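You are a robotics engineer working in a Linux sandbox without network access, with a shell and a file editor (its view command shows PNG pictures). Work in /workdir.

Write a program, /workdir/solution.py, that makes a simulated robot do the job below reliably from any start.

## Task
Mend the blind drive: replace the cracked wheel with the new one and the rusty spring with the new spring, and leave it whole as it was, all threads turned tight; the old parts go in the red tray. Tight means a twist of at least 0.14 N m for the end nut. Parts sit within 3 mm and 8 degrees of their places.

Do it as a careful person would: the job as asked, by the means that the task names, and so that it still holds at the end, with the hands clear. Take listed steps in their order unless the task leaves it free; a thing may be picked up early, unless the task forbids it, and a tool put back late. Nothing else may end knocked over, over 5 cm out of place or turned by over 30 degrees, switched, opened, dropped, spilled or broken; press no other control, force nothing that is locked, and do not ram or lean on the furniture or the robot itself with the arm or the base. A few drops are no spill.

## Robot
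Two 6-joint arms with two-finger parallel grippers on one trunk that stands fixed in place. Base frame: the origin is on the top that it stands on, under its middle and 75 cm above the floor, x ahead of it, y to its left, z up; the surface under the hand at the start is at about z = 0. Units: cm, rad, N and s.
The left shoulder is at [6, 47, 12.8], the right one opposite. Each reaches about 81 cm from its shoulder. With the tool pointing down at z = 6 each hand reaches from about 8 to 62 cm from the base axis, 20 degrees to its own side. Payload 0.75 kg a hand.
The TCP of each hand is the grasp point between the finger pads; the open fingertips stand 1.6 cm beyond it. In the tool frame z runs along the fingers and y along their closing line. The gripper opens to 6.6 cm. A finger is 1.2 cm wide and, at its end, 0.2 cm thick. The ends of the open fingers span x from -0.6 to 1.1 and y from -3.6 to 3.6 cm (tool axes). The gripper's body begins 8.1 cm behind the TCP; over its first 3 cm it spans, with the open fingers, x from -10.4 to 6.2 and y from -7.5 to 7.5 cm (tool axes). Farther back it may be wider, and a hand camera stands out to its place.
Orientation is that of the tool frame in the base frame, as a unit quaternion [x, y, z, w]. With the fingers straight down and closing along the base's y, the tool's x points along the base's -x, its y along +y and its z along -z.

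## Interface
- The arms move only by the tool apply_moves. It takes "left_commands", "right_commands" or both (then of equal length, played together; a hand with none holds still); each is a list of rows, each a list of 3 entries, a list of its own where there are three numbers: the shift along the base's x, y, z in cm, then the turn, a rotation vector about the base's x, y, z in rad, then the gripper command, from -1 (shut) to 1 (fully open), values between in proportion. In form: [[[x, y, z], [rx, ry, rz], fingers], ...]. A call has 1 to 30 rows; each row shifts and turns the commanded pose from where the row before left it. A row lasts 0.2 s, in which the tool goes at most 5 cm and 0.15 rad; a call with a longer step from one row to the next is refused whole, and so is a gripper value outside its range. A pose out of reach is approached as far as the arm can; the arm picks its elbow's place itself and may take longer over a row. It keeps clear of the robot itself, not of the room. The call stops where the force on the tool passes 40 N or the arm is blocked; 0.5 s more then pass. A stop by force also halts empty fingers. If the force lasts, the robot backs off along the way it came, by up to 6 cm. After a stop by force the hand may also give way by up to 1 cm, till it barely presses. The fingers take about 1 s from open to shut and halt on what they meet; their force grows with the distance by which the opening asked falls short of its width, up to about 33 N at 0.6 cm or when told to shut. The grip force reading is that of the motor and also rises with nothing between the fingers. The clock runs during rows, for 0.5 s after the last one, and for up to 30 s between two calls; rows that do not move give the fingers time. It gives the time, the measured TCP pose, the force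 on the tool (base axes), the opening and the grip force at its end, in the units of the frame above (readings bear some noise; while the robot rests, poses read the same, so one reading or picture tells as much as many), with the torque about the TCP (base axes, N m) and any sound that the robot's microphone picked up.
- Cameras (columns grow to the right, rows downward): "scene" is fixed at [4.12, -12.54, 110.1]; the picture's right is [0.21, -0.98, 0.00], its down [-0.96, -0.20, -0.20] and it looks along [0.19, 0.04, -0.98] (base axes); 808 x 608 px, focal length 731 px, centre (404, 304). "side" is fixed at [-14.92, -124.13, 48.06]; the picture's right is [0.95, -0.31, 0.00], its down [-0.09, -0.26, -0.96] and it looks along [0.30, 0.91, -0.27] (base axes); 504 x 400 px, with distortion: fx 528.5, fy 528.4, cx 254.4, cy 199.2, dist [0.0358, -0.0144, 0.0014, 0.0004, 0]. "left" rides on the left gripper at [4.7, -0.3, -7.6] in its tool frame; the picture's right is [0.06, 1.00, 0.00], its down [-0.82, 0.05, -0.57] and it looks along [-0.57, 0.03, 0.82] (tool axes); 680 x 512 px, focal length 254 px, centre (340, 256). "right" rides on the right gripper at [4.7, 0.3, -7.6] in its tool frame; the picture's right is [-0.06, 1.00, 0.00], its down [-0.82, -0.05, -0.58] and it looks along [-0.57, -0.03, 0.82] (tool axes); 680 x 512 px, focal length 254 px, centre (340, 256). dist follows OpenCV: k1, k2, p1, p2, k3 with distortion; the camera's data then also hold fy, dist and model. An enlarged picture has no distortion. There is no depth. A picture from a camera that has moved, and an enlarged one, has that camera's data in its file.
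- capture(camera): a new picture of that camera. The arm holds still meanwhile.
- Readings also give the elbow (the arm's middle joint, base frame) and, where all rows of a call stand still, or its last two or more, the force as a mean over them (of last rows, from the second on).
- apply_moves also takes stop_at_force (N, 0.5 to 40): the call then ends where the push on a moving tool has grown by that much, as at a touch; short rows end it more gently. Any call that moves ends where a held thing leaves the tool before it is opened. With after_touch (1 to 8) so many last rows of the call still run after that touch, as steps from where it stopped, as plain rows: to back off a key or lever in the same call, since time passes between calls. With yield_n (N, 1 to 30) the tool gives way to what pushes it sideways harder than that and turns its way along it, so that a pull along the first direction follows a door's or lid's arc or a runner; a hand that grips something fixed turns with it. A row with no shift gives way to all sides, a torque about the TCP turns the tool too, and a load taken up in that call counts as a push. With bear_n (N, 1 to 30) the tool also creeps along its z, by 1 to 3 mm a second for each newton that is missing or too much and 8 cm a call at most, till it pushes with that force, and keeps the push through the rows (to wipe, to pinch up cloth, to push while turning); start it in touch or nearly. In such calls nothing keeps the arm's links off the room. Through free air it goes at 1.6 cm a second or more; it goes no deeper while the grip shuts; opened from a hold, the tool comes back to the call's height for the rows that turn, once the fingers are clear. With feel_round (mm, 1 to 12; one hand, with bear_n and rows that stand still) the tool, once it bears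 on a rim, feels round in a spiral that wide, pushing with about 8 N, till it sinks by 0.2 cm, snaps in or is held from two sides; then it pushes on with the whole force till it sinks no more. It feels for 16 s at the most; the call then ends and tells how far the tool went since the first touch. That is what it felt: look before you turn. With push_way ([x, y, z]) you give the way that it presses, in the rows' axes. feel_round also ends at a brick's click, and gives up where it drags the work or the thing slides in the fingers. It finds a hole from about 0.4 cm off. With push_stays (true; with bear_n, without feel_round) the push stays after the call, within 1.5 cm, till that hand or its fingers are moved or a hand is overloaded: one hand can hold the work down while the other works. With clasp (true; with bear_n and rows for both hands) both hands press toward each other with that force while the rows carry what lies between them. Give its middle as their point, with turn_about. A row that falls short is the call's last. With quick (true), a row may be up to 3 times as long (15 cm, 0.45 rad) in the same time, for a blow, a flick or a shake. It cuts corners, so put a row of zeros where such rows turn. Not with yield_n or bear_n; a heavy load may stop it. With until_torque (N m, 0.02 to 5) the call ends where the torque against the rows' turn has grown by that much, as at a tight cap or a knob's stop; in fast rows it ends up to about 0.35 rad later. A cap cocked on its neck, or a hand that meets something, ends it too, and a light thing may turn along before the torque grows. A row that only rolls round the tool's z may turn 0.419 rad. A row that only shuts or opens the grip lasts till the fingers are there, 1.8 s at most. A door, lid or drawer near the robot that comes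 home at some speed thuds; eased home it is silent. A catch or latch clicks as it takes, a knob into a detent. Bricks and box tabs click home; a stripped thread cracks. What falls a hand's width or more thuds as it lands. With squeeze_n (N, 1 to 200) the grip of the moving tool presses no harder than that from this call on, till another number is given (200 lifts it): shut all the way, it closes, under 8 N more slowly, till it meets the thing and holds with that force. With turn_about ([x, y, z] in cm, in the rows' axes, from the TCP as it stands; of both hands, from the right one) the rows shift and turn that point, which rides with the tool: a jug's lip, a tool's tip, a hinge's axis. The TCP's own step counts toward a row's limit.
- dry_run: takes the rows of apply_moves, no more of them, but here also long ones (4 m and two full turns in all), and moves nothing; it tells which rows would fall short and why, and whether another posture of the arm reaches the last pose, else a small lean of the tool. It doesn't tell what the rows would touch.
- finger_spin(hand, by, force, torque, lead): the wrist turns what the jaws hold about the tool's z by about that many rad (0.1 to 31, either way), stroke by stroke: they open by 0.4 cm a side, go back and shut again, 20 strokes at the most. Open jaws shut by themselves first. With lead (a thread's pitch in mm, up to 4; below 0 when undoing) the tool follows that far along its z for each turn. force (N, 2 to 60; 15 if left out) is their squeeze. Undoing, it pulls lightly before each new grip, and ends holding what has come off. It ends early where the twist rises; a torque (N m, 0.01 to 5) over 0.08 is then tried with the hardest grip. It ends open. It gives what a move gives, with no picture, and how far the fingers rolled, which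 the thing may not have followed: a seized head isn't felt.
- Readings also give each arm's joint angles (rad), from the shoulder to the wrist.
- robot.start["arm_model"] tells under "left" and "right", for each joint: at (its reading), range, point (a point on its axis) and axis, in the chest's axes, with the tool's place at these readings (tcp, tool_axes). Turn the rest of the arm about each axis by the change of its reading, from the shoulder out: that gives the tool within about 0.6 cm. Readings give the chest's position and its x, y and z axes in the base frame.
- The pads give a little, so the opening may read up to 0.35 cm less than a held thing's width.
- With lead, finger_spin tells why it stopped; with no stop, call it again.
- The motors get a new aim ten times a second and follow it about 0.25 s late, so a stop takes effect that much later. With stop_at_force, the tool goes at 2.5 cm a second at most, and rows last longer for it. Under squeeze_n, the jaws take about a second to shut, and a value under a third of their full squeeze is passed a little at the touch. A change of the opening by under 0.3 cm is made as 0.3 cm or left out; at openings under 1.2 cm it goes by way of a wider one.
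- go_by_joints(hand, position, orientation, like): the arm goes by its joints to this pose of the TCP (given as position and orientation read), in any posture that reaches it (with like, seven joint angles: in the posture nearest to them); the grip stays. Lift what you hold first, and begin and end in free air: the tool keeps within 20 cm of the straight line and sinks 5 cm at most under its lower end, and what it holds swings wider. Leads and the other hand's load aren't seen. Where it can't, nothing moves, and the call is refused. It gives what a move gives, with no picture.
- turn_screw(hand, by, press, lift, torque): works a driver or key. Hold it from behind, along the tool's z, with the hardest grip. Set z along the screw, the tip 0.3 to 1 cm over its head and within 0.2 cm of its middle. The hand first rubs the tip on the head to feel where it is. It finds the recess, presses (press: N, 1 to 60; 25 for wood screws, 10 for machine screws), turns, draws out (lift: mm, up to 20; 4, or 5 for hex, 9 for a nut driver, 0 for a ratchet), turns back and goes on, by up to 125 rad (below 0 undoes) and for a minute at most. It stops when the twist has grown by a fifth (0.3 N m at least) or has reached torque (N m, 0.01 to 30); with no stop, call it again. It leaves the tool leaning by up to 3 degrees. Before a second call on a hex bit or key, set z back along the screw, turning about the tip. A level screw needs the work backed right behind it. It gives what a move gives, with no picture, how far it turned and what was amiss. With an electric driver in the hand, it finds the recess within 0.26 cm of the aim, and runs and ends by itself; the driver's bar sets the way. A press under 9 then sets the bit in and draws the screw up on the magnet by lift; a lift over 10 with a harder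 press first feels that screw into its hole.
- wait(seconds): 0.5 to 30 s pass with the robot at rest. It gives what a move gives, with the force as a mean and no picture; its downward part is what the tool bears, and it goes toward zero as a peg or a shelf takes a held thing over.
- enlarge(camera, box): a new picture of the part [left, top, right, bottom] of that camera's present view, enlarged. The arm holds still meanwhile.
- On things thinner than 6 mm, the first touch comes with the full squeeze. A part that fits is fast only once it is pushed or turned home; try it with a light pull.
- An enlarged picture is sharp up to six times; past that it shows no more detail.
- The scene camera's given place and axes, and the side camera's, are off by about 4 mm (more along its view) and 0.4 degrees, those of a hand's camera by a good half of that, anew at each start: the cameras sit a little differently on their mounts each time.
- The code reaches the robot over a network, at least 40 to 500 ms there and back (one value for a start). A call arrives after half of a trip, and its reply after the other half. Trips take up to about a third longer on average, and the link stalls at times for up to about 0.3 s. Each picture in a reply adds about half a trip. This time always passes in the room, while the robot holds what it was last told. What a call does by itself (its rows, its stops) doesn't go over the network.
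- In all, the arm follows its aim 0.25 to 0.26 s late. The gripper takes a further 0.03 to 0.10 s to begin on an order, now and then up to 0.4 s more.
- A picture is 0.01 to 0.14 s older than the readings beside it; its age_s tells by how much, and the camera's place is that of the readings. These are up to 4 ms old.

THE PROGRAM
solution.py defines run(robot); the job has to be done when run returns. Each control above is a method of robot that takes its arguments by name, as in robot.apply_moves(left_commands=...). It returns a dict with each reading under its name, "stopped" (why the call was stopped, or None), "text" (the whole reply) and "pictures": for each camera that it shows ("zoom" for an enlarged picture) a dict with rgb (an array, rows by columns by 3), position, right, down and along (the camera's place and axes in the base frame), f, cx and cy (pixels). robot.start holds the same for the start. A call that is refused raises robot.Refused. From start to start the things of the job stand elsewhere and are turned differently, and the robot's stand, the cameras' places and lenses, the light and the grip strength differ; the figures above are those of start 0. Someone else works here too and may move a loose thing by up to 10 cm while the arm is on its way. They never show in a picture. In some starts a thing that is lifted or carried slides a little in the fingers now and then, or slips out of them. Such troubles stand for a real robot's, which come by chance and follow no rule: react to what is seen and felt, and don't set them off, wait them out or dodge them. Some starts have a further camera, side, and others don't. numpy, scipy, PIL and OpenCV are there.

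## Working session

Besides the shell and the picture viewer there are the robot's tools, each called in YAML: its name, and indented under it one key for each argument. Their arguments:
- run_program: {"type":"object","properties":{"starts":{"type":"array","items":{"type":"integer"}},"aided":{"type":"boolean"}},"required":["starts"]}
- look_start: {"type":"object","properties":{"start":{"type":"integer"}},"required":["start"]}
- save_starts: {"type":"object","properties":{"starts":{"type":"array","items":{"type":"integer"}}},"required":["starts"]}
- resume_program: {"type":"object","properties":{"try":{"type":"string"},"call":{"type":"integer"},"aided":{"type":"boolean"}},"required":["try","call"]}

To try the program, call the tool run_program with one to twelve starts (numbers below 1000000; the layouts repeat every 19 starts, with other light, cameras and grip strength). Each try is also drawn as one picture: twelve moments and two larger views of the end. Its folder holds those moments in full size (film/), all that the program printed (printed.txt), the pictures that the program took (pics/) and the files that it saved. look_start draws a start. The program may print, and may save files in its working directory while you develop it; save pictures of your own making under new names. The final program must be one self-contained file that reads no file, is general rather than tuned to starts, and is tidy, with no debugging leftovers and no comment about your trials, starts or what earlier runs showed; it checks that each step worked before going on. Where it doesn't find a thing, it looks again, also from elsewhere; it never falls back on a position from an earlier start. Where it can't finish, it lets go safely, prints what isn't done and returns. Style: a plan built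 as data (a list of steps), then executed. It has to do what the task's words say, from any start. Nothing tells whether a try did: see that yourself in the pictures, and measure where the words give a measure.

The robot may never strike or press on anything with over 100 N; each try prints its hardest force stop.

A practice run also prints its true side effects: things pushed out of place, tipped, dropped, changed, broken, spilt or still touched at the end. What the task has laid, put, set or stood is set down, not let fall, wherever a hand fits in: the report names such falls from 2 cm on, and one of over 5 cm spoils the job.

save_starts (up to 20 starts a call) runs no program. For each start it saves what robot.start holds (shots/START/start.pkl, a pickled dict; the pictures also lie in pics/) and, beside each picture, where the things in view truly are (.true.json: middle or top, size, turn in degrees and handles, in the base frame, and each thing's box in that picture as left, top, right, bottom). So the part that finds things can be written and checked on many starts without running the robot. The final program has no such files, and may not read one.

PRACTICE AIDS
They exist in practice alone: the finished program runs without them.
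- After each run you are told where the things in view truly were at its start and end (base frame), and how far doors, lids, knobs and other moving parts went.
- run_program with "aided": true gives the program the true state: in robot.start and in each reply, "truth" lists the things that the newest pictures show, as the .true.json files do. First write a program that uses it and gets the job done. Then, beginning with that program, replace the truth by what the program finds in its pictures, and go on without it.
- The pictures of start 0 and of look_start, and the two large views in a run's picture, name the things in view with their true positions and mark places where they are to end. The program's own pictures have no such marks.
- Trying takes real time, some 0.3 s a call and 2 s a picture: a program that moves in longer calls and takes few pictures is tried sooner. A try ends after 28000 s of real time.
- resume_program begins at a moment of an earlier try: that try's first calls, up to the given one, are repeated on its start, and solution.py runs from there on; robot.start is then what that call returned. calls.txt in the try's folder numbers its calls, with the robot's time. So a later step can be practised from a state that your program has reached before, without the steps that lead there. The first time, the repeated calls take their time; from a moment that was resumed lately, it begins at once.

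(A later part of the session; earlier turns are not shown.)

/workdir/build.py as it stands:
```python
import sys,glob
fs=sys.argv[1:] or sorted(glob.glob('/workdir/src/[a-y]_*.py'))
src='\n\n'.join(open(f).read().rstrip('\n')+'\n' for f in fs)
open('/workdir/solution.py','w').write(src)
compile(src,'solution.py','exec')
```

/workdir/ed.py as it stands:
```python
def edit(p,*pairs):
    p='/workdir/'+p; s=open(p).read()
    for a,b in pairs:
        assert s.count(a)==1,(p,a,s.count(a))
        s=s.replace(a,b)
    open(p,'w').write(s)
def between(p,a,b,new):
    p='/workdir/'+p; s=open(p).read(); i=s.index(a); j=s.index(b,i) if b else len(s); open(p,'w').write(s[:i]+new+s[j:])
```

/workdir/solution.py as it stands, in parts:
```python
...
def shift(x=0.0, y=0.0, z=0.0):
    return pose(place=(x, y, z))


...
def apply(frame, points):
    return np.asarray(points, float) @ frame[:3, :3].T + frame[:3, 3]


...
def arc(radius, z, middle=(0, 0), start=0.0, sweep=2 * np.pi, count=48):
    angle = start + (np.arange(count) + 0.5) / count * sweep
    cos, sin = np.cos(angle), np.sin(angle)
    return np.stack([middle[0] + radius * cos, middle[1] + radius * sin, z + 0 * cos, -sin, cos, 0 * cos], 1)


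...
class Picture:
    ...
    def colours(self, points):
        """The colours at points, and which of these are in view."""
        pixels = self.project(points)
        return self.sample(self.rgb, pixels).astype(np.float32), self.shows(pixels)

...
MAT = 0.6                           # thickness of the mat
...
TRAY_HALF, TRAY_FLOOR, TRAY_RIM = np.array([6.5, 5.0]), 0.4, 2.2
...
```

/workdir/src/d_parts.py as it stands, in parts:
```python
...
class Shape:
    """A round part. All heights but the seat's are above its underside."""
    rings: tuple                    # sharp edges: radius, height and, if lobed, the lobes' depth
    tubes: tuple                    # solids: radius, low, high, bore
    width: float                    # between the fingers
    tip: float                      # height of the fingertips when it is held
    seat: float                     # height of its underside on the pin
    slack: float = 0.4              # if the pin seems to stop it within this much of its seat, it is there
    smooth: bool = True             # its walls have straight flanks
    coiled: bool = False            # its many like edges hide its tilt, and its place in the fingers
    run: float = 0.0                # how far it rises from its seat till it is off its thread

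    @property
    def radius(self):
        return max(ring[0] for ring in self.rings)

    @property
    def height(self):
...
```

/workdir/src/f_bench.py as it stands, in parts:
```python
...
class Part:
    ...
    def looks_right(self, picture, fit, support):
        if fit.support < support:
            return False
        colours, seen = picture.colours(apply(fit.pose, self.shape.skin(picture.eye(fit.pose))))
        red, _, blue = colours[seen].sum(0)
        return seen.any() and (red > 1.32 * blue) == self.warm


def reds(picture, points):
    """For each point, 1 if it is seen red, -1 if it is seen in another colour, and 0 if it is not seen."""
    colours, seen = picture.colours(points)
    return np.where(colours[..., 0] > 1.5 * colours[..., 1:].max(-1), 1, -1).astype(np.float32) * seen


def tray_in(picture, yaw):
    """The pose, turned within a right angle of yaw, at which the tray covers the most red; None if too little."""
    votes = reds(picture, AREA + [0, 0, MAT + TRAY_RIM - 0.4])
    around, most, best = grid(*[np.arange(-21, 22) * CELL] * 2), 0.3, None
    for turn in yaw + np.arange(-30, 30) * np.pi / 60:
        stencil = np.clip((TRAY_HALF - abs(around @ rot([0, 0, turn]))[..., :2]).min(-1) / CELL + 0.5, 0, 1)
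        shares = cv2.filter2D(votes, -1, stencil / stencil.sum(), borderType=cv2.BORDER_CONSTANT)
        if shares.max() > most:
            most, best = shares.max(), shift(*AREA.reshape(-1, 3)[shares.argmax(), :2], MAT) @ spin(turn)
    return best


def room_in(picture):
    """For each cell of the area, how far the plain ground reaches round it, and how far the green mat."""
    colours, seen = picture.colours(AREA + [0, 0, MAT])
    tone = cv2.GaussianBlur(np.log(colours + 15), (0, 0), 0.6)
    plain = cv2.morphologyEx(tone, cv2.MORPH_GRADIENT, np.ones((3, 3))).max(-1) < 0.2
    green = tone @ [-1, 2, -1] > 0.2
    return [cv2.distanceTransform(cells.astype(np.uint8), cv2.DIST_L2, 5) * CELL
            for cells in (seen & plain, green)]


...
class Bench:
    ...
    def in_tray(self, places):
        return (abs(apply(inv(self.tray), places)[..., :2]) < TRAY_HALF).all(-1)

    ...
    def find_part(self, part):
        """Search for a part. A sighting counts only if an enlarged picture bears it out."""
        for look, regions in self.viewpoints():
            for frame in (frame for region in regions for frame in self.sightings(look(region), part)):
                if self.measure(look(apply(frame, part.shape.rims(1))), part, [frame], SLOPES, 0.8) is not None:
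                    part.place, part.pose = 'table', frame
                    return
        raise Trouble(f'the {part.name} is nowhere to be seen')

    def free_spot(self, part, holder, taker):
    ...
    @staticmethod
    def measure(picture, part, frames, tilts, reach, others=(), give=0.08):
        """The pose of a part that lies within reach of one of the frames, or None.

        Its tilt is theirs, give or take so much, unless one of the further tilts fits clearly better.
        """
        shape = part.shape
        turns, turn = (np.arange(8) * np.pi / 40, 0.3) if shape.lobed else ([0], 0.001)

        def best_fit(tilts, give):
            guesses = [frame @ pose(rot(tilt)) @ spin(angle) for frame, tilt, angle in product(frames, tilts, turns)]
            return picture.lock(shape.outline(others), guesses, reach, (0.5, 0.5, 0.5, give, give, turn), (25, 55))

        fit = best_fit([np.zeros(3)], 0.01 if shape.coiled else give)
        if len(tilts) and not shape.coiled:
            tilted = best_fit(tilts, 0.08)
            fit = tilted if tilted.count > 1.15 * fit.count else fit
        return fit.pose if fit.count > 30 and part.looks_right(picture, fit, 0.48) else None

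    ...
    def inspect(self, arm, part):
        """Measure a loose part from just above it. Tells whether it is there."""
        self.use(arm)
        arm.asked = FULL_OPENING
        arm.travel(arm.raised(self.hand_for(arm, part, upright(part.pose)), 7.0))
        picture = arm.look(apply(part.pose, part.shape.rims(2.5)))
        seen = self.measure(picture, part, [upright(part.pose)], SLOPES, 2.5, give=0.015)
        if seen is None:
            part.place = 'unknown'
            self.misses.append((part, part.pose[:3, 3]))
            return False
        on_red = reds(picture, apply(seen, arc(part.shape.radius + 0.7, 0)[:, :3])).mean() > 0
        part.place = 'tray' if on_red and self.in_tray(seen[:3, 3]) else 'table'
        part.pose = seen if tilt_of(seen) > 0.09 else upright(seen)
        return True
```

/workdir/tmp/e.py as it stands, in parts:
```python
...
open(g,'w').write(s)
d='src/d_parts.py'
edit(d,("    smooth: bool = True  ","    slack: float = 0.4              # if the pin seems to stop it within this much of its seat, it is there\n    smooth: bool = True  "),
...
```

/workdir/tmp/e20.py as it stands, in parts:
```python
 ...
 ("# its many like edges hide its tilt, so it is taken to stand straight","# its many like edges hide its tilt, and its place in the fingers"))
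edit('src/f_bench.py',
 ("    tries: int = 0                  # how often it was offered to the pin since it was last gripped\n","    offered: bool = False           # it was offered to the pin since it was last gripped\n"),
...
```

```bash
cd /workdir && python3 - <<'EOF'
from ed import *
edit('src/f_bench.py',
("""def tray_in(picture, yaw):""",
'''def greens(tones):
    return tones @ [-1, 2, -1] > 0.2


def ground_at(picture, points):
    """The height of what most of the points are seen on: the tray's floor, the mat or the bare table."""
    if reds(picture, points).mean() > 0:
        return MAT + TRAY_FLOOR
    return MAT if greens(np.log(picture.colours(points)[0] + 15)).mean() > 0.42 else 0.0


def tray_in(picture, yaw):'''),
("""    green = tone @ [-1, 2, -1] > 0.2
""",""),
("for cells in (seen & plain, green)]","for cells in (seen & plain, greens(tone))]"),
("""                    part.place, part.pose = 'table', frame
                    return
""","""                    part.place, part.pose = 'table', frame
                    return
        self.misses.clear()
"""),
("def measure(picture, part, frames, tilts, reach, others=(), give=0.08):","def measure(picture, part, frames, tilts, reach, others=(), give=0.08, support=0.48):"),
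("part.looks_right(picture, fit, 0.48) else None","part.looks_right(picture, fit, support) else None"),
("SLOPES, 2.5, give=0.015)","SLOPES, 2.5, give=0.015, support=0.4)"),
("""        on_red = reds(picture, apply(seen, arc(part.shape.radius + 0.7, 0)[:, :3])).mean() > 0
        part.place = 'tray' if on_red and self.in_tray(seen[:3, 3]) else 'table'
""","""        ground = ground_at(picture, apply(seen, arc(part.shape.radius + 0.7, 0)[:, :3]))
        if part.shape.coiled:
            ray = (seen - picture.camera)[:3, 3]
            seen = shift(*ray / ray[2] * (np.clip(seen[2, 3], ground - 0.15, ground + 0.15) - seen[2, 3])) @ seen
        part.place = 'tray' if ground > MAT and self.in_tray(seen[:3, 3]) else 'table'
"""))
edit('src/d_parts.py',
("# its many like edges hide its tilt, and its place in the fingers","# its many like edges hide its tilt, its distance and its place in the fingers"))
EOF
python3 build.py && awk 'length>120' solution.py | wc -l && wc -l solution.py && (for n in 0 4 7 12; do python3 fake.py $n > tmp/fake_$n.txt 2>&1 & done; wait; tail -n 4 tmp/fake_0.txt tmp/fake_4.txt tmp/fake_7.txt tmp/fake_12.txt)
```

```text
0
1488 solution.py
==> tmp/fake_0.txt <==
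The blind drive is mended.
calls 511 pictures 75 sim 814 s real 94 s nut turned -0.44
cracked wheel [ 2.34 -0.17  0.4 ]; new wheel [0.  0.  2.8]; rusty spring [-3.37 -0.03  0.4 ]; new spring [0.   0.   5.35]; tube adapter [0.   0.   4.12]; brass collar [0.   0.   7.64]; end nut [0.   0.   8.61]

==> tmp/fake_4.txt <==
The blind drive is mended.
calls 491 pictures 72 sim 781 s real 92 s nut turned -0.44
cracked wheel [ 2.17 -0.06  0.4 ]; new wheel [ 0.  -0.   2.8]; rusty spring [-3.45 -0.1   0.4 ]; new spring [ 0.   -0.    5.35]; tube adapter [ 0.   -0.    4.12]; brass collar [ 0.   -0.    7.64]; end nut [ 0.   -0.    8.61]

==> tmp/fake_7.txt <==
The blind drive is mended.
calls 494 pictures 71 sim 794 s real 92 s nut turned -0.50
cracked wheel [ 2.37 -0.08  0.4 ]; new wheel [ 0.  -0.   2.8]; rusty spring [-3.25  0.1   0.4 ]; new spring [ 0.   -0.    5.35]; tube adapter [ 0.   -0.    4.12]; brass collar [ 0.   -0.    7.64]; end nut [ 0.   -0.    8.61]

==> tmp/fake_12.txt <==
The blind drive is mended.
calls 497 pictures 73 sim 819 s real 95 s nut turned -0.49
cracked wheel [2.21 0.03 0.4 ]; new wheel [0.  0.  2.8]; rusty spring [-3.45  0.19  0.4 ]; new spring [0.   0.   5.35]; tube adapter [0.   0.   4.12]; brass collar [0.   0.   7.64]; end nut [0.   0.   8.61]
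```

```bash
cd /workdir && cp -r src old/src_026 && cp solution.py old/solution_026.py && grep -n "open(\|pickle\|import " solution.py
```

```text
6:from dataclasses import dataclass
7:from itertools import product
9:import cv2
10:import numpy as np
11:from numpy.linalg import inv, norm
12:from scipy.spatial import cKDTree
13:from scipy.spatial.transform import Rotation
```

run_program:
  starts: [9501,9502,9505,9506,9508,9509,9511,9513,9514,9516,9517,9518]

```text
start 9501: the program ran to its end; ended at 768 s after 504 calls; force stops 0; side effects: none; picture: runs/026_start9501/film.png
truly, at the start (base frame, cm): blind bracket block middle [33.2, 9.1, 5.8], turned -89.0 degrees; chain guard middle [33.2, 9.1, 3.9], turned -89.0 degrees; new wheel middle [26.6, 41.0, 1.9], turned 154.0 degrees; new spring middle [30.2, 19.5, 1.5], turned 58.0 degrees; tube adapter middle [33.2, 9.1, 6.5], turned -89.0 degrees; brass collar middle [33.2, 9.1, 8.7], turned -89.0 degrees; end nut middle [33.2, 9.1, 10.0], turned -89.0 degrees; cracked wheel middle [33.2, 9.1, 4.7], turned -89.0 degrees; red tray top [26.6, -11.5, 1.0], turned -89.0 degrees; red tray middle [26.6, -11.5, 1.7], turned -89.0 degrees; green work board middle [33.1, 16.6, 0.3], turned -89.0 degrees; blind drive leaflet middle [61.2, 5.3, 13.3], turned -90.0 degrees; square bowl middle [59.7, -26.7, 2.2], turned -77.0 degrees; square bowl middle [51.1, 66.3, 17.1], turned -76.0 degrees
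truly, at the end (base frame, cm): blind bracket block middle [33.2, 9.1, 5.8], turned -89.0 degrees; chain guard middle [33.2, 9.0, 3.9], turned -89.0 degrees; new wheel middle [26.6, 41.0, 1.9], turned 154.0 degrees; new spring middle [30.2, 19.5, 1.5], turned 58.0 degrees; tube adapter middle [12.8, 26.4, 1.8], turned -129.0 degrees; brass collar middle [38.2, 37.7, 1.1], turned -45.0 degrees; end nut middle [22.5, 13.6, 1.3], turned 87.0 degrees; cracked wheel middle [26.8, -14.0, 2.3], turned 32.0 degrees; rusty spring middle [26.7, -8.1, 1.9], turned -104.0 degrees; red tray top [26.6, -11.4, 1.0], turned -89.0 degrees; green work board middle [33.2, 16.6, 0.3], turned -89.0 degrees; red tray middle [26.6, -11.4, 1.7], turned -89.0 degrees; square bowl middle [59.7, -26.7, 2.2], turned -77.0 degrees; wire rack middle [56.0, 73.6, 8.6], turned -88.0 degrees
tube adapter: the left arm was stopped: stopped in row 4 (left hand): the held thing left the tool; the commanded pose is now the measured one
tube adapter: the tube adapter is nowhere to be seen
new wheel: the new wheel is nowhere to be seen
new wheel: the new wheel is nowhere to be seen
new wheel: the new wheel is nowhere to be seen
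new wheel: the new wheel is nowhere to be seen
new wheel: the new wheel is nowhere to be seen
new wheel: the new wheel is nowhere to be seen
new wheel: the new wheel is nowhere to be seen
new wheel: the new wheel is nowhere to be seen
gave up on the new wheel. Not done: fit the new wheel; fit the new spring; put the tube adapter back; put the brass collar back; put the end nut back; turn the end nut tight.

start 9502: the program ran to its end; ended at 888 s after 501 calls; force stops 0; side effects: none; picture: runs/026_start9502/film.png
truly, at the start (base frame, cm): blind bracket block middle [35.8, 11.5, 5.8], turned -60.0 degrees; chain guard middle [35.8, 11.5, 3.9], turned -60.0 degrees; new wheel middle [24.5, 36.4, 1.9], turned -25.0 degrees; new spring middle [37.1, 25.7, 1.5], turned 153.0 degrees; tube adapter middle [35.8, 11.5, 6.5], turned -60.0 degrees; brass collar middle [35.8, 11.5, 8.7], turned -60.0 degrees; end nut middle [35.8, 11.5, 10.0], turned -60.0 degrees; cracked wheel middle [35.8, 11.5, 4.7], turned -60.0 degrees; red tray top [24.4, -17.3, 1.0], turned -93.0 degrees; red tray middle [24.4, -17.3, 1.7], turned -93.0 degrees; green work board middle [33.1, 10.2, 0.3], turned -93.0 degrees; blind drive leaflet middle [62.3, 10.6, 13.3], turned -91.0 degrees
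truly, at the end (base frame, cm): blind bracket block middle [36.0, 11.3, 5.8], turned -60.0 degrees; chain guard middle [36.0, 11.3, 3.9], turned -61.0 degrees; new wheel middle [36.0, 11.3, 4.7], turned -31.0 degrees; new spring middle [36.0, 11.3, 6.9], turned 152.0 degrees; tube adapter middle [36.0, 11.3, 6.5], turned -61.0 degrees; brass collar middle [36.0, 11.3, 8.8], turned 58.0 degrees; end nut middle [36.0, 11.3, 10.0], turned -132.0 degrees; cracked wheel middle [24.1, -19.5, 2.3], turned -109.0 degrees; rusty spring middle [24.7, -14.0, 1.9], turned -172.0 degrees; red tray top [24.4, -17.3, 1.0], turned -93.0 degrees; red tray middle [24.4, -17.3, 1.7], turned -93.0 degrees; wire rack middle [55.5, 67.9, 8.6], turned -75.0 degrees; square bowl middle [59.1, -34.7, 2.2], turned -58.0 degrees; green work board middle [33.1, 10.2, 0.3], turned -94.0 degrees
brass collar: the left arm was stopped: stopped in row 1 (left hand): the held thing left the tool; the commanded pose is now the measured one
The blind drive is mended.

start 9505: the program ran to its end; ended at 811 s after 540 calls; force stops 0; side effects: none; picture: runs/026_start9505/film.png
truly, at the start (base frame, cm): blind bracket block middle [27.6, -4.0, 5.8], turned -94.0 degrees; chain guard middle [27.6, -4.0, 3.9], turned -94.0 degrees; new wheel middle [23.9, 21.1, 1.9], turned 177.0 degrees; new spring middle [30.3, 19.0, 1.5], turned -7.0 degrees; tube adapter middle [27.6, -4.0, 6.5], turned -94.0 degrees; brass collar middle [27.6, -4.0, 8.7], turned -94.0 degrees; end nut middle [27.6, -4.0, 10.0], turned -94.0 degrees; cracked wheel middle [27.6, -4.0, 4.7], turned -94.0 degrees; red tray top [22.3, -30.8, 1.0], turned -89.0 degrees; green work board middle [29.0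, -2.7, 0.3], turned -89.0 degrees; red tray middle [22.3, -30.8, 1.7], turned -89.0 degrees; square bowl middle [54.7, -42.5, 2.2], turned -65.0 degrees; blind drive leaflet middle [56.4, -2.7, 13.3], turned -91.0 degrees; square bowl middle [49.6, 49.0, 17.1], turned -78.0 degrees
truly, at the end (base frame, cm): blind bracket block middle [27.6, -4.1, 5.8], turned -95.0 degrees; chain guard middle [27.6, -4.1, 3.9], turned -95.0 degrees; new wheel middle [27.7, -4.1, 4.7], turned 155.0 degrees; new spring middle [27.7, -4.1, 6.9], turned -40.0 degrees; tube adapter middle [27.7, -4.1, 6.5], turned -95.0 degrees; brass collar middle [27.6, -4.1, 8.8], turned -96.0 degrees; end nut middle [27.6, -4.1, 10.0], turned -155.0 degrees; cracked wheel middle [21.9, -33.1, 2.3], turned -74.0 degrees; rusty spring middle [21.8, -27.4, 1.9], turned -76.0 degrees; red tray top [21.9, -30.7, 1.0], turned -89.0 degrees; square bowl middle [49.6, 49.0, 17.1], turned -78.0 degrees; red tray middle [21.9, -30.7, 1.7], turned -89.0 degrees; square bowl middle [49.2, 62.0, 17.2], turned -96.0 degrees; wire rack middle [54.8, 56.2, 8.6], turned -90.0 degrees; square bowl middle [54.7, -42.5, 2.2], turned -65.0 degrees; square bowl middle [58.7, 61.6, 17.1], turned -82.0 degrees
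new wheel: it is not where it was
The blind drive is mended.

start 9506: the program ran to its end; ended at 938 s after 516 calls; force stops 0; side effects: none; picture: runs/026_start9506/film.png
truly, at the start (base frame, cm): blind bracket block middle [31.1, 6.7, 5.8], turned -71.0 degrees; chain guard middle [31.1, 6.7, 3.9], turned -71.0 degrees; new wheel middle [24.1, 29.0, 1.9], turned 69.0 degrees; new spring middle [36.2, 25.8, 1.5], turned 60.0 degrees; tube adapter middle [31.1, 6.7, 6.5], turned -71.0 degrees; brass collar middle [31.1, 6.7, 8.7], turned -71.0 degrees; end nut middle [31.1, 6.7, 10.0], turned -71.0 degrees; cracked wheel middle [31.1, 6.7, 4.7], turned -71.0 degrees; red tray top [27.5, -23.8, 1.0], turned -86.0 degrees; green work board middle [32.6, 4.6, 0.3], turned -86.0 degrees; red tray middle [27.5, -23.8, 1.7], turned -86.0 degrees; blind drive leaflet middle [61.9, 2.7, 13.3], turned -90.0 degrees
truly, at the end (base frame, cm): blind bracket block middle [31.2, 6.5, 5.8], turned -71.0 degrees; chain guard middle [31.3, 6.6, 3.9], turned -72.0 degrees; new wheel middle [31.2, 6.5, 4.7], turned 88.0 degrees; new spring middle [31.3, 6.6, 6.9], turned 36.0 degrees; tube adapter middle [31.3, 6.5, 6.5], turned -72.0 degrees; brass collar middle [31.2, 6.6, 8.8], turned -71.0 degrees; end nut middle [31.2, 6.5, 10.0], turned -152.0 degrees; cracked wheel middle [27.3, -25.9, 2.3], turned -60.0 degrees; rusty spring middle [27.2, -20.7, 1.9], turned -85.0 degrees; red tray top [27.6, -23.7, 1.0], turned -86.0 degrees; square bowl middle [43.5, 59.5, 17.1], turned -85.0 degrees; red tray middle [27.6, -23.7, 1.7], turned -86.0 degrees; wire rack middle [49.4, 66.1, 8.6], turned -97.0 degrees; square bowl middle [44.5,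 72.5, 17.2], turned -103.0 degrees; square bowl middle [53.9, 71.1, 17.1], turned -88.0 degrees; square bowl middle [60.5, -45.2, 2.2], turned -52.0 degrees
The blind drive is mended.

start 9508: the program ran to its end; ended at 807 s after 505 calls; force stops 0; side effects: none; picture: runs/026_start9508/film.png
truly, at the start (base frame, cm): blind bracket block middle [28.1, 5.5, 5.8], turned -66.0 degrees; chain guard middle [28.1, 5.5, 3.9], turned -66.0 degrees; new wheel middle [23.0, 31.0, 1.9], turned -165.0 degrees; new spring middle [37.0, 26.3, 1.5], turned 28.0 degrees; tube adapter middle [28.1, 5.5, 6.5], turned -66.0 degrees; brass collar middle [28.1, 5.5, 8.7], turned -66.0 degrees; end nut middle [28.1, 5.5, 10.0], turned -66.0 degrees; cracked wheel middle [28.1, 5.5, 4.7], turned -66.0 degrees; red tray top [27.2, -20.1, 1.0], turned -88.0 degrees; red tray middle [27.2, -20.1, 1.7], turned -88.0 degrees; green work board middle [33.1, 8.1, 0.3], turned -88.0 degrees; blind drive leaflet middle [61.6, 15.1, 13.3], turned -88.0 degrees; square bowl middle [51.6, 66.6, 17.1], turned -84.0 degrees; square bowl middle [57.1, -40.5, 2.2], turned -84.0 degrees
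truly, at the end (base frame, cm): blind bracket block middle [28.2, 5.4, 5.8], turned -66.0 degrees; chain guard middle [28.2, 5.4, 3.9], turned -66.0 degrees; new wheel middle [28.2, 5.4, 4.7], turned 174.0 degrees; new spring middle [28.2, 5.4, 6.9], turned -9.0 degrees; tube adapter middle [28.2, 5.3, 6.5], turned -66.0 degrees; brass collar middle [28.2, 5.3, 8.8], turned -66.0 degrees; end nut middle [28.2, 5.4, 10.0], turned -143.0 degrees; cracked wheel middle [27.4, -22.2, 2.3], turned -103.0 degrees; rusty spring middle [27.1, -16.4, 1.9], turned -72.0 degrees; red tray top [27.3, -20.1, 1.0], turned -88.0 degrees; red tray middle [27.3, -20.1, 1.7], turned -88.0 degrees; square bowl middle [51.6, 66.6, 17.1], turned -84.0 degrees; square bowl middle [57.1, -40.5, 2.2], turned -84.0 degrees; green work board middle [33.2, 8.1, 0.3], turned -88.0 degrees; wire rack middle [57.5, 73.2, 8.6], turned -96.0 degrees; square bowl middle [52.6, 79.6, 17.2], turned -102.0 degrees
The blind drive is mended.

start 9509: the program ran to its end; ended at 783 s after 505 calls; force stops 0; side effects: none; picture: runs/026_start9509/film.png
truly, at the start (base frame, cm): blind bracket block middle [37.2, 5.3, 5.8], turned -60.0 degrees; chain guard middle [37.2, 5.3, 3.9], turned -60.0 degrees; new wheel middle [17.5, 24.9, 1.8], turned 18.0 degrees; new spring middle [34.1, 25.9, 1.5], turned -161.0 degrees; tube adapter middle [37.2, 5.3, 6.5], turned -60.0 degrees; brass collar middle [37.2, 5.3, 8.8], turned -60.0 degrees; end nut middle [37.2, 5.3, 10.0], turned -60.0 degrees; cracked wheel middle [37.2, 5.3, 4.7], turned -60.0 degrees; red tray top [25.3, -21.9, 1.0], turned -91.0 degrees; red tray middle [25.3, -21.9, 1.7], turned -91.0 degrees; green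 work board middle [32.8, 5.9, 0.3], turned -91.0 degrees; blind drive leaflet middle [60.5, 5.3, 13.3], turned -92.0 degrees
truly, at the end (base frame, cm): blind bracket block middle [36.9, 5.8, 5.8], turned -60.0 degrees; chain guard middle [36.9, 5.8, 3.9], turned -60.0 degrees; new wheel middle [36.9, 5.9, 4.7], turned 34.0 degrees; new spring middle [36.9, 5.9, 6.9], turned 169.0 degrees; tube adapter middle [36.9, 5.8, 6.5], turned -75.0 degrees; brass collar middle [36.9, 5.8, 8.8], turned -75.0 degrees; end nut middle [36.9, 5.8, 10.0], turned -162.0 degrees; cracked wheel middle [25.3, -23.8, 2.3], turned -106.0 degrees; rusty spring middle [25.3, -18.2, 1.9], turned -75.0 degrees; red tray top [25.4, -21.8, 1.0], turned -91.0 degrees; square bowl middle [46.7, 59.8, 17.1], turned -95.0 degrees; red tray middle [25.4, -21.8, 1.7], turned -91.0 degrees; wire rack middle [53.7, 65.2, 8.6], turned -107.0 degrees; square bowl middle [58.9, -37.7, 2.2], turned -108.0 degrees; red towel middle [6.6, 74.0, 2.1], its own corners [[9.6, 79.1, 0.1], [11.0, 67.7, 0.1], [6.4, 70.2, 3.7], [3.9, 84.6, 0.1]], 27% lying open; green work board middle [32.8, 6.0, 0.3], turned -91.0 degrees
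The blind drive is mended.

start 9511: the program ran to its end; ended at 1029 s after 507 calls; force stops 0; side effects: none; picture: runs/026_start9511/film.png
truly, at the start (base frame, cm): blind bracket block middle [38.2, 8.9, 5.8], turned -112.0 degrees; chain guard middle [38.2, 8.9, 3.9], turned -112.0 degrees; new wheel middle [18.2, 20.6, 1.8], turned -99.0 degrees; new spring middle [34.3, 20.2, 1.5], turned 105.0 degrees; tube adapter middle [38.2, 8.9, 6.5], turned -112.0 degrees; brass collar middle [38.2, 8.9, 8.8], turned -112.0 degrees; end nut middle [38.2, 8.9, 10.0], turned -112.0 degrees; cracked wheel middle [38.2, 8.9, 4.7], turned -112.0 degrees; red tray top [27.7, -22.9, 1.0], turned -89.0 degrees; green work board middle [34.0, 5.2, 0.3], turned -89.0 degrees; red tray middle [27.7, -22.9, 1.7], turned -89.0 degrees; blind drive leaflet middle [61.8, 5.0, 13.3], turned -90.0 degrees; square bowl middle [46.2, 58.4, 17.1], turned -97.0 degrees
truly, at the end (base frame, cm): blind bracket block middle [37.9, 9.3, 5.8], turned -111.0 degrees; chain guard middle [37.9, 9.2, 3.9], turned -111.0 degrees; new wheel middle [37.9, 9.3, 4.7], turned -88.0 degrees; new spring middle [37.9, 9.2, 6.9], turned 66.0 degrees; tube adapter middle [37.9, 9.2, 6.5], turned -116.0 degrees; brass collar middle [37.9, 9.3, 8.8], turned -113.0 degrees; end nut middle [37.9, 9.3, 10.0], turned 139.0 degrees; cracked wheel middle [28.0, -24.9, 2.3], turned -134.0 degrees; rusty spring middle [27.8, -19.4, 1.9], turned -44.0 degrees; red tray top [27.8, -22.9, 1.0], turned -89.0 degrees; square bowl middle [46.2, 58.4, 17.1], turned -97.0 degrees; red tray middle [27.8, -22.9, 1.7], turned -89.0 degrees; wire rack middle [53.3, 63.6, 8.6], turned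 -109.0 degrees; square bowl middle [59.3, -41.7, 2.2], turned -71.0 degrees; square bowl middle [58.8, 67.5, 17.1], turned -100.0 degrees; red towel middle [6.6, 74.0, 2.1], its own corners [[9.6, 79.1, 0.1], [11.0, 67.7, 0.1], [6.4, 70.2, 3.7], [3.9, 84.6, 0.1]], 27% lying open
new wheel: it is not where it was
The blind drive is mended.

start 9513: the program ran to its end; ended at 917 s after 533 calls; force stops 0; side effects: none; picture: runs/026_start9513/film.png
truly, at the start (base frame, cm): blind bracket block middle [28.4, 2.1, 5.8], turned -78.0 degrees; chain guard middle [28.4, 2.1, 3.9], turned -78.0 degrees; new wheel middle [14.3, 23.8, 1.9], turned 74.0 degrees; new spring middle [35.2, 19.4, 1.5], turned -128.0 degrees; tube adapter middle [28.4, 2.1, 6.5], turned -78.0 degrees; brass collar middle [28.4, 2.1, 8.7], turned -78.0 degrees; end nut middle [28.4, 2.1, 10.0], turned -78.0 degrees; cracked wheel middle [28.4, 2.1, 4.7], turned -78.0 degrees; red tray top [18.6, -23.5, 1.0], turned -94.0 degrees; green work board middle [27.6, 3.9, 0.3], turned -94.0 degrees; red tray middle [18.6, -23.5, 1.7], turned -94.0 degrees; blind drive leaflet middle [56.8, -0.9, 13.3], turned -89.0 degrees; square bowl middle [44.0, 57.8, 17.1], turned -81.0 degrees
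truly, at the end (base frame, cm): blind bracket block middle [28.4, 2.3, 5.8], turned -78.0 degrees; chain guard middle [28.4, 2.3, 3.9], turned -78.0 degrees; new wheel middle [28.4, 2.3, 4.7], turned 85.0 degrees; new spring middle [28.4, 2.3, 6.9], turned -144.0 degrees; tube adapter middle [28.4, 2.3, 6.5], turned -78.0 degrees; brass collar middle [28.4, 2.3, 8.8], turned -79.0 degrees; end nut middle [28.4, 2.3, 10.0], turned 141.0 degrees; cracked wheel middle [18.4, -25.6, 2.3], turned 87.0 degrees; rusty spring middle [18.9, -19.9, 1.9], turned 83.0 degrees; red tray top [18.6, -23.4, 1.0], turned -94.0 degrees; square bowl middle [44.0, 57.8, 17.1], turned -81.0 degrees; red tray middle [18.6, -23.4, 1.7], turned -94.0 degrees; wire rack middle [49.4, 64.8, 8.6], turned -93.0 degrees; square bowl middle [44.1, 70.9, 17.2], turned -99.0 degrees; square bowl middle [54.9, -51.5, 2.2], turned -60.0 degrees; square bowl middle [53.6, 70.1, 17.1], turned -84.0 degrees
The blind drive is mended.

start 9514: the program ran to its end; ended at 804 s after 500 calls; force stops 0; side effects: none; picture: runs/026_start9514/film.png
truly, at the start (base frame, cm): blind bracket block middle [29.3, 0.4, 5.8], turned -49.0 degrees; chain guard middle [29.3, 0.4, 3.9], turned -49.0 degrees; new wheel middle [15.0, 20.9, 1.9], turned 161.0 degrees; new spring middle [35.9, 17.6, 1.5], turned -128.0 degrees; tube adapter middle [29.3, 0.4, 6.5], turned -49.0 degrees; brass collar middle [29.3, 0.4, 8.7], turned -49.0 degrees; end nut middle [29.3, 0.4, 10.0], turned -49.0 degrees; cracked wheel middle [29.3, 0.4, 4.7], turned -49.0 degrees; red tray top [23.0, -27.5, 1.0], turned -87.0 degrees; red tray middle [23.0, -27.5, 1.7], turned -87.0 degrees; green work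 board middle [28.6, 0.8, 0.3], turned -87.0 degrees; blind drive leaflet middle [56.8, 0.0, 13.3], turned -90.0 degrees; square bowl middle [45.3, 50.2, 17.1], turned -78.0 degrees
truly, at the end (base frame, cm): blind bracket block middle [29.2, 0.6, 5.8], turned -49.0 degrees; chain guard middle [29.2, 0.6, 3.9], turned -49.0 degrees; new wheel middle [29.2, 0.6, 4.7], turned 173.0 degrees; new spring middle [29.2, 0.6, 6.9], turned -147.0 degrees; tube adapter middle [29.2, 0.6, 6.5], turned -33.0 degrees; brass collar middle [29.2, 0.6, 8.8], turned -49.0 degrees; end nut middle [29.2, 0.6, 10.0], turned -141.0 degrees; cracked wheel middle [23.4, -29.7, 2.3], turned -103.0 degrees; rusty spring middle [23.0, -24.2, 1.9], turned -132.0 degrees; red tray top [23.1, -27.4, 1.0], turned -87.0 degrees; square bowl middle [45.3, 50.2, 17.1], turned -78.0 degrees; red tray middle [23.1, -27.4, 1.7], turned -87.0 degrees; wire rack middle [50.4, 57.5, 8.6], turned -90.0 degrees; square bowl middle [51.2, -49.9, 2.2], turned -126.0 degrees; red towel middle [1.6, 69.0, 2.1], its own corners [[4.6, 74.1, 0.1], [6.0, 62.7, 0.1], [1.4, 65.2, 3.7], [-1.1, 79.6, 0.1]], 27% lying open
The blind drive is mended.

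start 9516: the program ran to its end; ended at 1031 s after 527 calls; force stops 0; side effects: none; picture: runs/026_start9516/film.png
truly, at the start (base frame, cm): blind bracket block middle [37.0, 15.9, 5.8], turned -96.0 degrees; chain guard middle [37.0, 15.9, 3.9], turned -96.0 degrees; new wheel middle [24.3, 24.0, 1.9], turned 27.0 degrees; new spring middle [32.7, 6.0, 1.5], turned -171.0 degrees; tube adapter middle [37.0, 15.9, 6.5], turned -96.0 degrees; brass collar middle [37.0, 15.9, 8.7], turned -96.0 degrees; end nut middle [37.0, 15.9, 10.0], turned -96.0 degrees; cracked wheel middle [37.0, 15.9, 4.7], turned -96.0 degrees; red tray top [17.5, -27.5, 1.0], turned -95.0 degrees; square bowl middle [44.8, 50.3, 17.1], turned -74.0 degrees; green work board middle [27.1, -0.3, 0.3], turned -95.0 degrees; blind drive leaflet middle [57.0, 2.2, 13.3], turned -89.0 degrees; wire rack middle [49.4, 57.9, 8.6], turned -86.0 degrees; square bowl middle [43.4, 63.3, 17.2], turned -92.0 degrees; square bowl middle [53.0, 63.6, 17.1], turned -77.0 degrees; red tray middle [17.5, -27.5, 1.7], turned -95.0 degrees
truly, at the end (base frame, cm): blind bracket block middle [37.0, 16.0, 5.8], turned -96.0 degrees; chain guard middle [37.0, 15.9, 3.9], turned -96.0 degrees; new wheel middle [37.0, 15.9, 4.7], turned 81.0 degrees; new spring middle [37.0, 15.9, 6.9], turned -126.0 degrees; tube adapter middle [37.0, 16.0, 6.5], turned -91.0 degrees; brass collar middle [37.0, 16.0, 8.8], turned -105.0 degrees; end nut middle [37.0, 16.0, 10.0], turned -179.0 degrees; cracked wheel middle [17.5, -29.4, 2.3], turned -140.0 degrees; rusty spring middle [17.9, -24.1, 1.9], turned -110.0 degrees; red tray top [17.6, -27.3, 1.0], turned -96.0 degrees; square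 bowl middle [44.8, 50.3, 17.1], turned -74.0 degrees; square bowl middle [43.4, 63.3, 17.2], turned -92.0 degrees; red tray middle [17.6, -27.3, 1.7], turned -96.0 degrees; wire rack middle [49.4, 57.9, 8.6], turned -86.0 degrees; square bowl middle [51.6, -46.9, 2.2], turned -58.0 degrees; square bowl middle [53.0, 63.6, 17.1], turned -77.0 degrees
The blind drive is mended.

start 9517: the program ran to its end; ended at 796 s after 506 calls; force stops 0; side effects: none; picture: runs/026_start9517/film.png
truly, at the start (base frame, cm): blind bracket block middle [26.6, 8.3, 5.8], turned -94.0 degrees; chain guard middle [26.6, 8.3, 3.9], turned -94.0 degrees; new wheel middle [21.7, 24.6, 1.9], turned 158.0 degrees; new spring middle [32.1, 26.1, 1.5], turned 166.0 degrees; tube adapter middle [26.6, 8.3, 6.5], turned -94.0 degrees; brass collar middle [26.6, 8.3, 8.7], turned -94.0 degrees; end nut middle [26.6, 8.3, 10.0], turned -94.0 degrees; cracked wheel middle [26.6, 8.3, 4.7], turned -94.0 degrees; red tray top [27.3, -23.8, 1.0], turned -89.0 degrees; green work board middle [34.1, 4.3, 0.3], turned -89.0 degrees; red tray middle [27.3, -23.8, 1.7], turned -89.0 degrees; blind drive leaflet middle [61.6, -0.9, 13.3], turned -89.0 degrees; square bowl middle [55.6, -40.5, 2.2], turned -79.0 degrees
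truly, at the end (base frame, cm): blind bracket block middle [26.5, 8.5, 5.8], turned -94.0 degrees; chain guard middle [26.5, 8.5, 3.9], turned -94.0 degrees; new wheel middle [26.6, 8.5, 4.7], turned 152.0 degrees; new spring middle [26.6, 8.5, 6.9], turned 144.0 degrees; tube adapter middle [26.5, 8.5, 6.5], turned -95.0 degrees; brass collar middle [26.5, 8.4, 8.8], turned -94.0 degrees; end nut middle [26.5, 8.5, 10.0], turned 164.0 degrees; cracked wheel middle [27.3, -25.7, 2.3], turned -118.0 degrees; rusty spring middle [27.3, -20.0, 1.9], turned -162.0 degrees; red tray top [27.4, -23.7, 1.0], turned -89.0 degrees; red tray middle [27.4, -23.7, 1.7], turned -89.0 degrees; square bowl middle [55.6, -40.5, 2.2], turned -79.0 degrees; wire rack middle [53.8, 68.1, 8.6], turned -88.0 degrees
The blind drive is mended.

start 9518: the program ran to its end; ended at 872 s after 523 calls; force stops 0; side effects: none; picture: runs/026_start9518/film.png
truly, at the start (base frame, cm): blind bracket block middle [28.3, 4.1, 5.8], turned -75.0 degrees; chain guard middle [28.3, 4.1, 3.9], turned -75.0 degrees; new wheel middle [17.6, 27.4, 1.8], turned -15.0 degrees; new spring middle [38.2, 9.1, 1.5], turned -161.0 degrees; tube adapter middle [28.3, 4.1, 6.5], turned -75.0 degrees; brass collar middle [28.3, 4.1, 8.8], turned -75.0 degrees; end nut middle [28.3, 4.1, 10.0], turned -75.0 degrees; cracked wheel middle [28.3, 4.1, 4.7], turned -75.0 degrees; red tray top [25.9, -20.4, 1.0], turned -90.0 degrees; green work board middle [33.1, 7.6, 0.3], turned -90.0 degrees; red tray middle [25.9, -20.4, 1.7], turned -90.0 degrees; blind drive leaflet middle [62.2, 7.3, 13.3], turned -90.0 degrees
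truly, at the end (base frame, cm): blind bracket block middle [28.1, 4.4, 5.8], turned -75.0 degrees; chain guard middle [28.1, 4.4, 3.9], turned -76.0 degrees; new wheel middle [28.1, 4.4, 4.7], turned -60.0 degrees; new spring middle [28.1, 4.3, 6.9], turned -143.0 degrees; tube adapter middle [28.1, 4.4, 6.5], turned -76.0 degrees; brass collar middle [28.1, 4.4, 8.8], turned -65.0 degrees; end nut middle [28.1, 4.4, 10.0], turned -172.0 degrees; cracked wheel middle [25.9, -22.7, 2.3], turned -106.0 degrees; rusty spring middle [25.8, -17.2, 1.9], turned 121.0 degrees; red tray top [25.9, -20.3, 1.0], turned -90.0 degrees; square bowl middle [49.6, 60.5, 17.1], turned -83.0 degrees; red tray middle [25.9, -20.3, 1.7], turned -90.0 degrees; wire rack middle [55.3, 67.2, 8.6], turned -95.0 degrees; square bowl middle [59.1, -38.7, 2.2], turned -117.0 degrees; green work board middle [33.1, 7.6, 0.3], turned -90.0 degrees
new wheel: it is not where it was
The blind drive is mended.
```

```bash
cd /workdir && ls runs/026_start9501 && ls runs/026_start9501/pics | head -300 | tr '\n' ' ' && cat runs/026_start9501/calls.txt | grep -n -i "capture\|enlarge" | cut -c1-160 | head -80
```

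```text
calls.txt
film
film.png
pics
printed.txt
solution.py
000_left.json 000_left.png 000_right.json 000_right.png 000_scene.json 000_scene.png 000_side.json 000_side.png 006_scene.json 006_scene.png 007_scene.json 007_scene.png 009_left.json 009_left.png 010_zoom.json 010_zoom.png 014_zoom.json 014_zoom.png 030_zoom.json 030_zoom.png 041_zoom.json 041_zoom.png 050_zoom.json 050_zoom.png 060_zoom.json 060_zoom.png 076_zoom.json 076_zoom.png 088_zoom.json 088_zoom.png 098_zoom.json 098_zoom.png 099_scene.json 099_scene.png 113_zoom.json 113_zoom.png 117_zoom.json 117_zoom.png 128_zoom.json 128_zoom.png 129_scene.json 129_scene.png 140_zoom.json 140_zoom.png 142_zoom.json 142_zoom.png 155_zoom.json 155_zoom.png 156_scene.json 156_scene.png 165_zoom.json 165_zoom.png 166_zoom.json 166_zoom.png 167_zoom.json 167_zoom.png 168_zoom.json 168_zoom.png 169_zoom.json 169_zoom.png 170_zoom.json 170_zoom.png 171_zoom.json 171_zoom.png 172_zoom.json 172_zoom.png 174_zoom.json 174_zoom.png 177_zoom.json 177_zoom.png 179_zoom.json 179_zoom.png 181_zoom.json 181_zoom.png 183_zoom.json 183_zoom.png 187_zoom.json 187_zoom.png 189_zoom.json 189_zoom.png 191_zoom.json 191_zoom.png 193_zoom.json 193_zoom.png 195_zoom.json 195_zoom.png 199_zoom.json 199_zoom.png 200_zoom.json 200_zoom.png 201_zoom.json 201_zoom.png 203_zoom.json 203_zoom.png 215_zoom.json 215_zoom.png 216_scene.json 216_scene.png 226_zoom.json 226_zoom.png 230_right.json 230_right.png 231_zoom.json 231_zoom.png 233_zoom.json 233_zoom.png 242_right.json 242_right.png 253_zoom.json 253_zoom.png 256_zoom.json 256_zoom.png 268_zoom.json 268_zoom.png 273_zoom.json 273_zoom.png 274_scene.json 274_scene.png 276_scene.json 276_scene.png 284_zoom.json 284_zoom.png 289_zoom.json 289_zoom.png 298_right.json 298_right.png 309_zoom.json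 309_zoom.png 311_zoom.json 311_zoom.png 312_zoom.json 312_zoom.png 313_zoom.json 313_zoom.png 314_zoom.json 314_zoom.png 315_zoom.json 315_zoom.png 317_zoom.json 317_zoom.png 320_zoom.json 320_zoom.png 322_zoom.json 322_zoom.png 324_zoom.json 324_zoom.png 326_zoom.json 326_zoom.png 329_zoom.json 329_zoom.png 331_zoom.json 331_zoom.png 333_zoom.json 333_zoom.png 335_zoom.json 335_zoom.png 338_zoom.json 338_zoom.png 341_zoom.json 341_zoom.png 342_zoom.json 342_zoom.png 343_zoom.json 343_zoom.png 344_zoom.json 344_zoom.png 345_zoom.json 345_zoom.png 346_zoom.json 346_zoom.png 347_zoom.json 347_zoom.png 349_zoom.json 349_zoom.png 351_zoom.json 351_zoom.png 353_zoom.json 353_zoom.png 355_zoom.json 355_zoom.png 357_zoom.json 357_zoom.png 361_zoom.json 361_zoom.png 363_zoom.json 363_zoom.png 365_zoom.json 365_zoom.png 367_zoom.json 367_zoom.png 369_zoom.json 369_zoom.png 372_zoom.json 372_zoom.png 373_zoom.json 373_zoom.png 374_zoom.json 374_zoom.png 375_zoom.json 375_zoom.png 376_zoom.json 376_zoom.png 377_zoom.json 377_zoom.png 379_zoom.json 379_zoom.png 382_zoom.json 382_zoom.png 384_zoom.json 384_zoom.png 386_zoom.json 386_zoom.png 388_zoom.json 388_zoom.png 391_zoom.json 391_zoom.png 393_zoom.json 393_zoom.png 395_zoom.json 395_zoom.png 397_zoom.json 397_zoom.png 399_zoom.json 399_zoom.png 403_zoom.json 403_zoom.png 404_zoom.json 404_zoom.png 405_zoom.json 405_zoom.png 406_zoom.json 406_zoom.png 407_zoom.json 407_zoom.png 409_zoom.json 409_zoom.png 411_zoom.json 411_zoom.png 413_zoom.json 413_zoom.png 415_zoom.json 415_zoom.png 417_zoom.json 417_zoom.png 420_zoom.json 420_zoom.png 422_zoom.json 422_zoom.png 424_zoom.json 424_zoom.png 427_zoom.json 427_zoom.png 429_zoom.json 429_zoom.png 432_zoom.json 432_zoom.png 433_zoom.json 433_zoom.png 434_zoom.json 434_zoom.png 435_zoom.json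 435_zoom.png 436_zoom.json 436_zoom.png 438_zoom.json 438_zoom.png 440_zoom.json 440_zoom.png 442_zoom.json 442_zoom.png 444_zoom.json 444_zoom.png 446_zoom.json 446_zoom.png 449_zoom.json 449_zoom.png 452_zoom.json 452_zoom.png 454_zoom.json 454_zoom.png 456_zoom.json 456_zoom.png 458_zoom.json 458_zoom.png 461_zoom.json 461_zoom.png 462_zoom.json 462_zoom.png 463_zoom.json 463_zoom.png 464_zoom.json 464_zoom.png 465_zoom.json 465_zoom.png 467_zoom.json 467_zoom.png 469_zoom.json 469_zoom.png 471_zoom.json 471_zoom.png 5:5 8.8 s capture
6:6 15.3 s capture
8:8 19.6 s capture
9:9 20.1 s enlarge
12:12 29.0 s enlarge
25:25 49.2 s enlarge
33:33 62.8 s enlarge
41:41 75.8 s enlarge
49:49 89.1 s enlarge
61:61 106.1 s enlarge
71:71 121.3 s enlarge
80:80 133.9 s enlarge
81:81 134.4 s capture
93:93 159.0 s enlarge
96:96 167.3 s enlarge
106:106 180.2 s enlarge
107:107 180.5 s capture
117:117 195.8 s enlarge
119:119 200.9 s enlarge
130:130 215.3 s enlarge
131:131 215.7 s capture
139:139 232.9 s enlarge
140:140 233.6 s enlarge
141:141 233.9 s enlarge
142:142 234.2 s enlarge
143:143 234.5 s enlarge
144:144 235.1 s enlarge
145:145 235.7 s enlarge
146:146 236.0 s enlarge
148:148 238.1 s enlarge
150:150 241.6 s enlarge
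152:152 244.1 s enlarge
154:154 246.6 s enlarge
156:156 250.1 s enlarge
159:159 255.1 s enlarge
161:161 258.6 s enlarge
163:163 261.2 s enlarge
165:165 263.7 s enlarge
167:167 267.2 s enlarge
170:170 271.6 s enlarge
171:171 272.3 s enlarge
172:172 272.6 s enlarge
174:174 277.3 s enlarge
185:185 292.1 s enlarge
186:186 292.4 s capture
196:196 306.9 s enlarge
199:199 317.2 s capture
200:200 317.6 s enlarge
202:202 323.3 s enlarge
210:210 336.5 s capture
220:220 349.7 s enlarge
223:223 359.3 s enlarge
234:234 378.0 s enlarge
239:239 383.7 s enlarge
240:240 384.1 s capture
242:242 388.2 s capture
250:250 401.6 s enlarge
254:254 418.0 s enlarge
263:263 435.9 s capture
273:273 448.9 s enlarge
275:275 453.8 s enlarge
276:276 454.6 s enlarge
277:277 454.9 s enlarge
278:278 455.6 s enlarge
279:279 456.3 s enlarge
281:281 458.6 s enlarge
283:283 462.2 s enlarge
285:285 464.9 s enlarge
287:287 467.4 s enlarge
289:289 471.0 s enlarge
292:292 476.0 s enlarge
294:294 479.6 s enlarge
296:296 482.2 s enlarge
298:298 484.8 s enlarge
300:300 488.4 s enlarge
303:303 492.9 s enlarge
304:304 493.6 s enlarge
305:305 494.1 s enlarge
306:306 494.4 s enlarge
307:307 495.2 s enlarge
```

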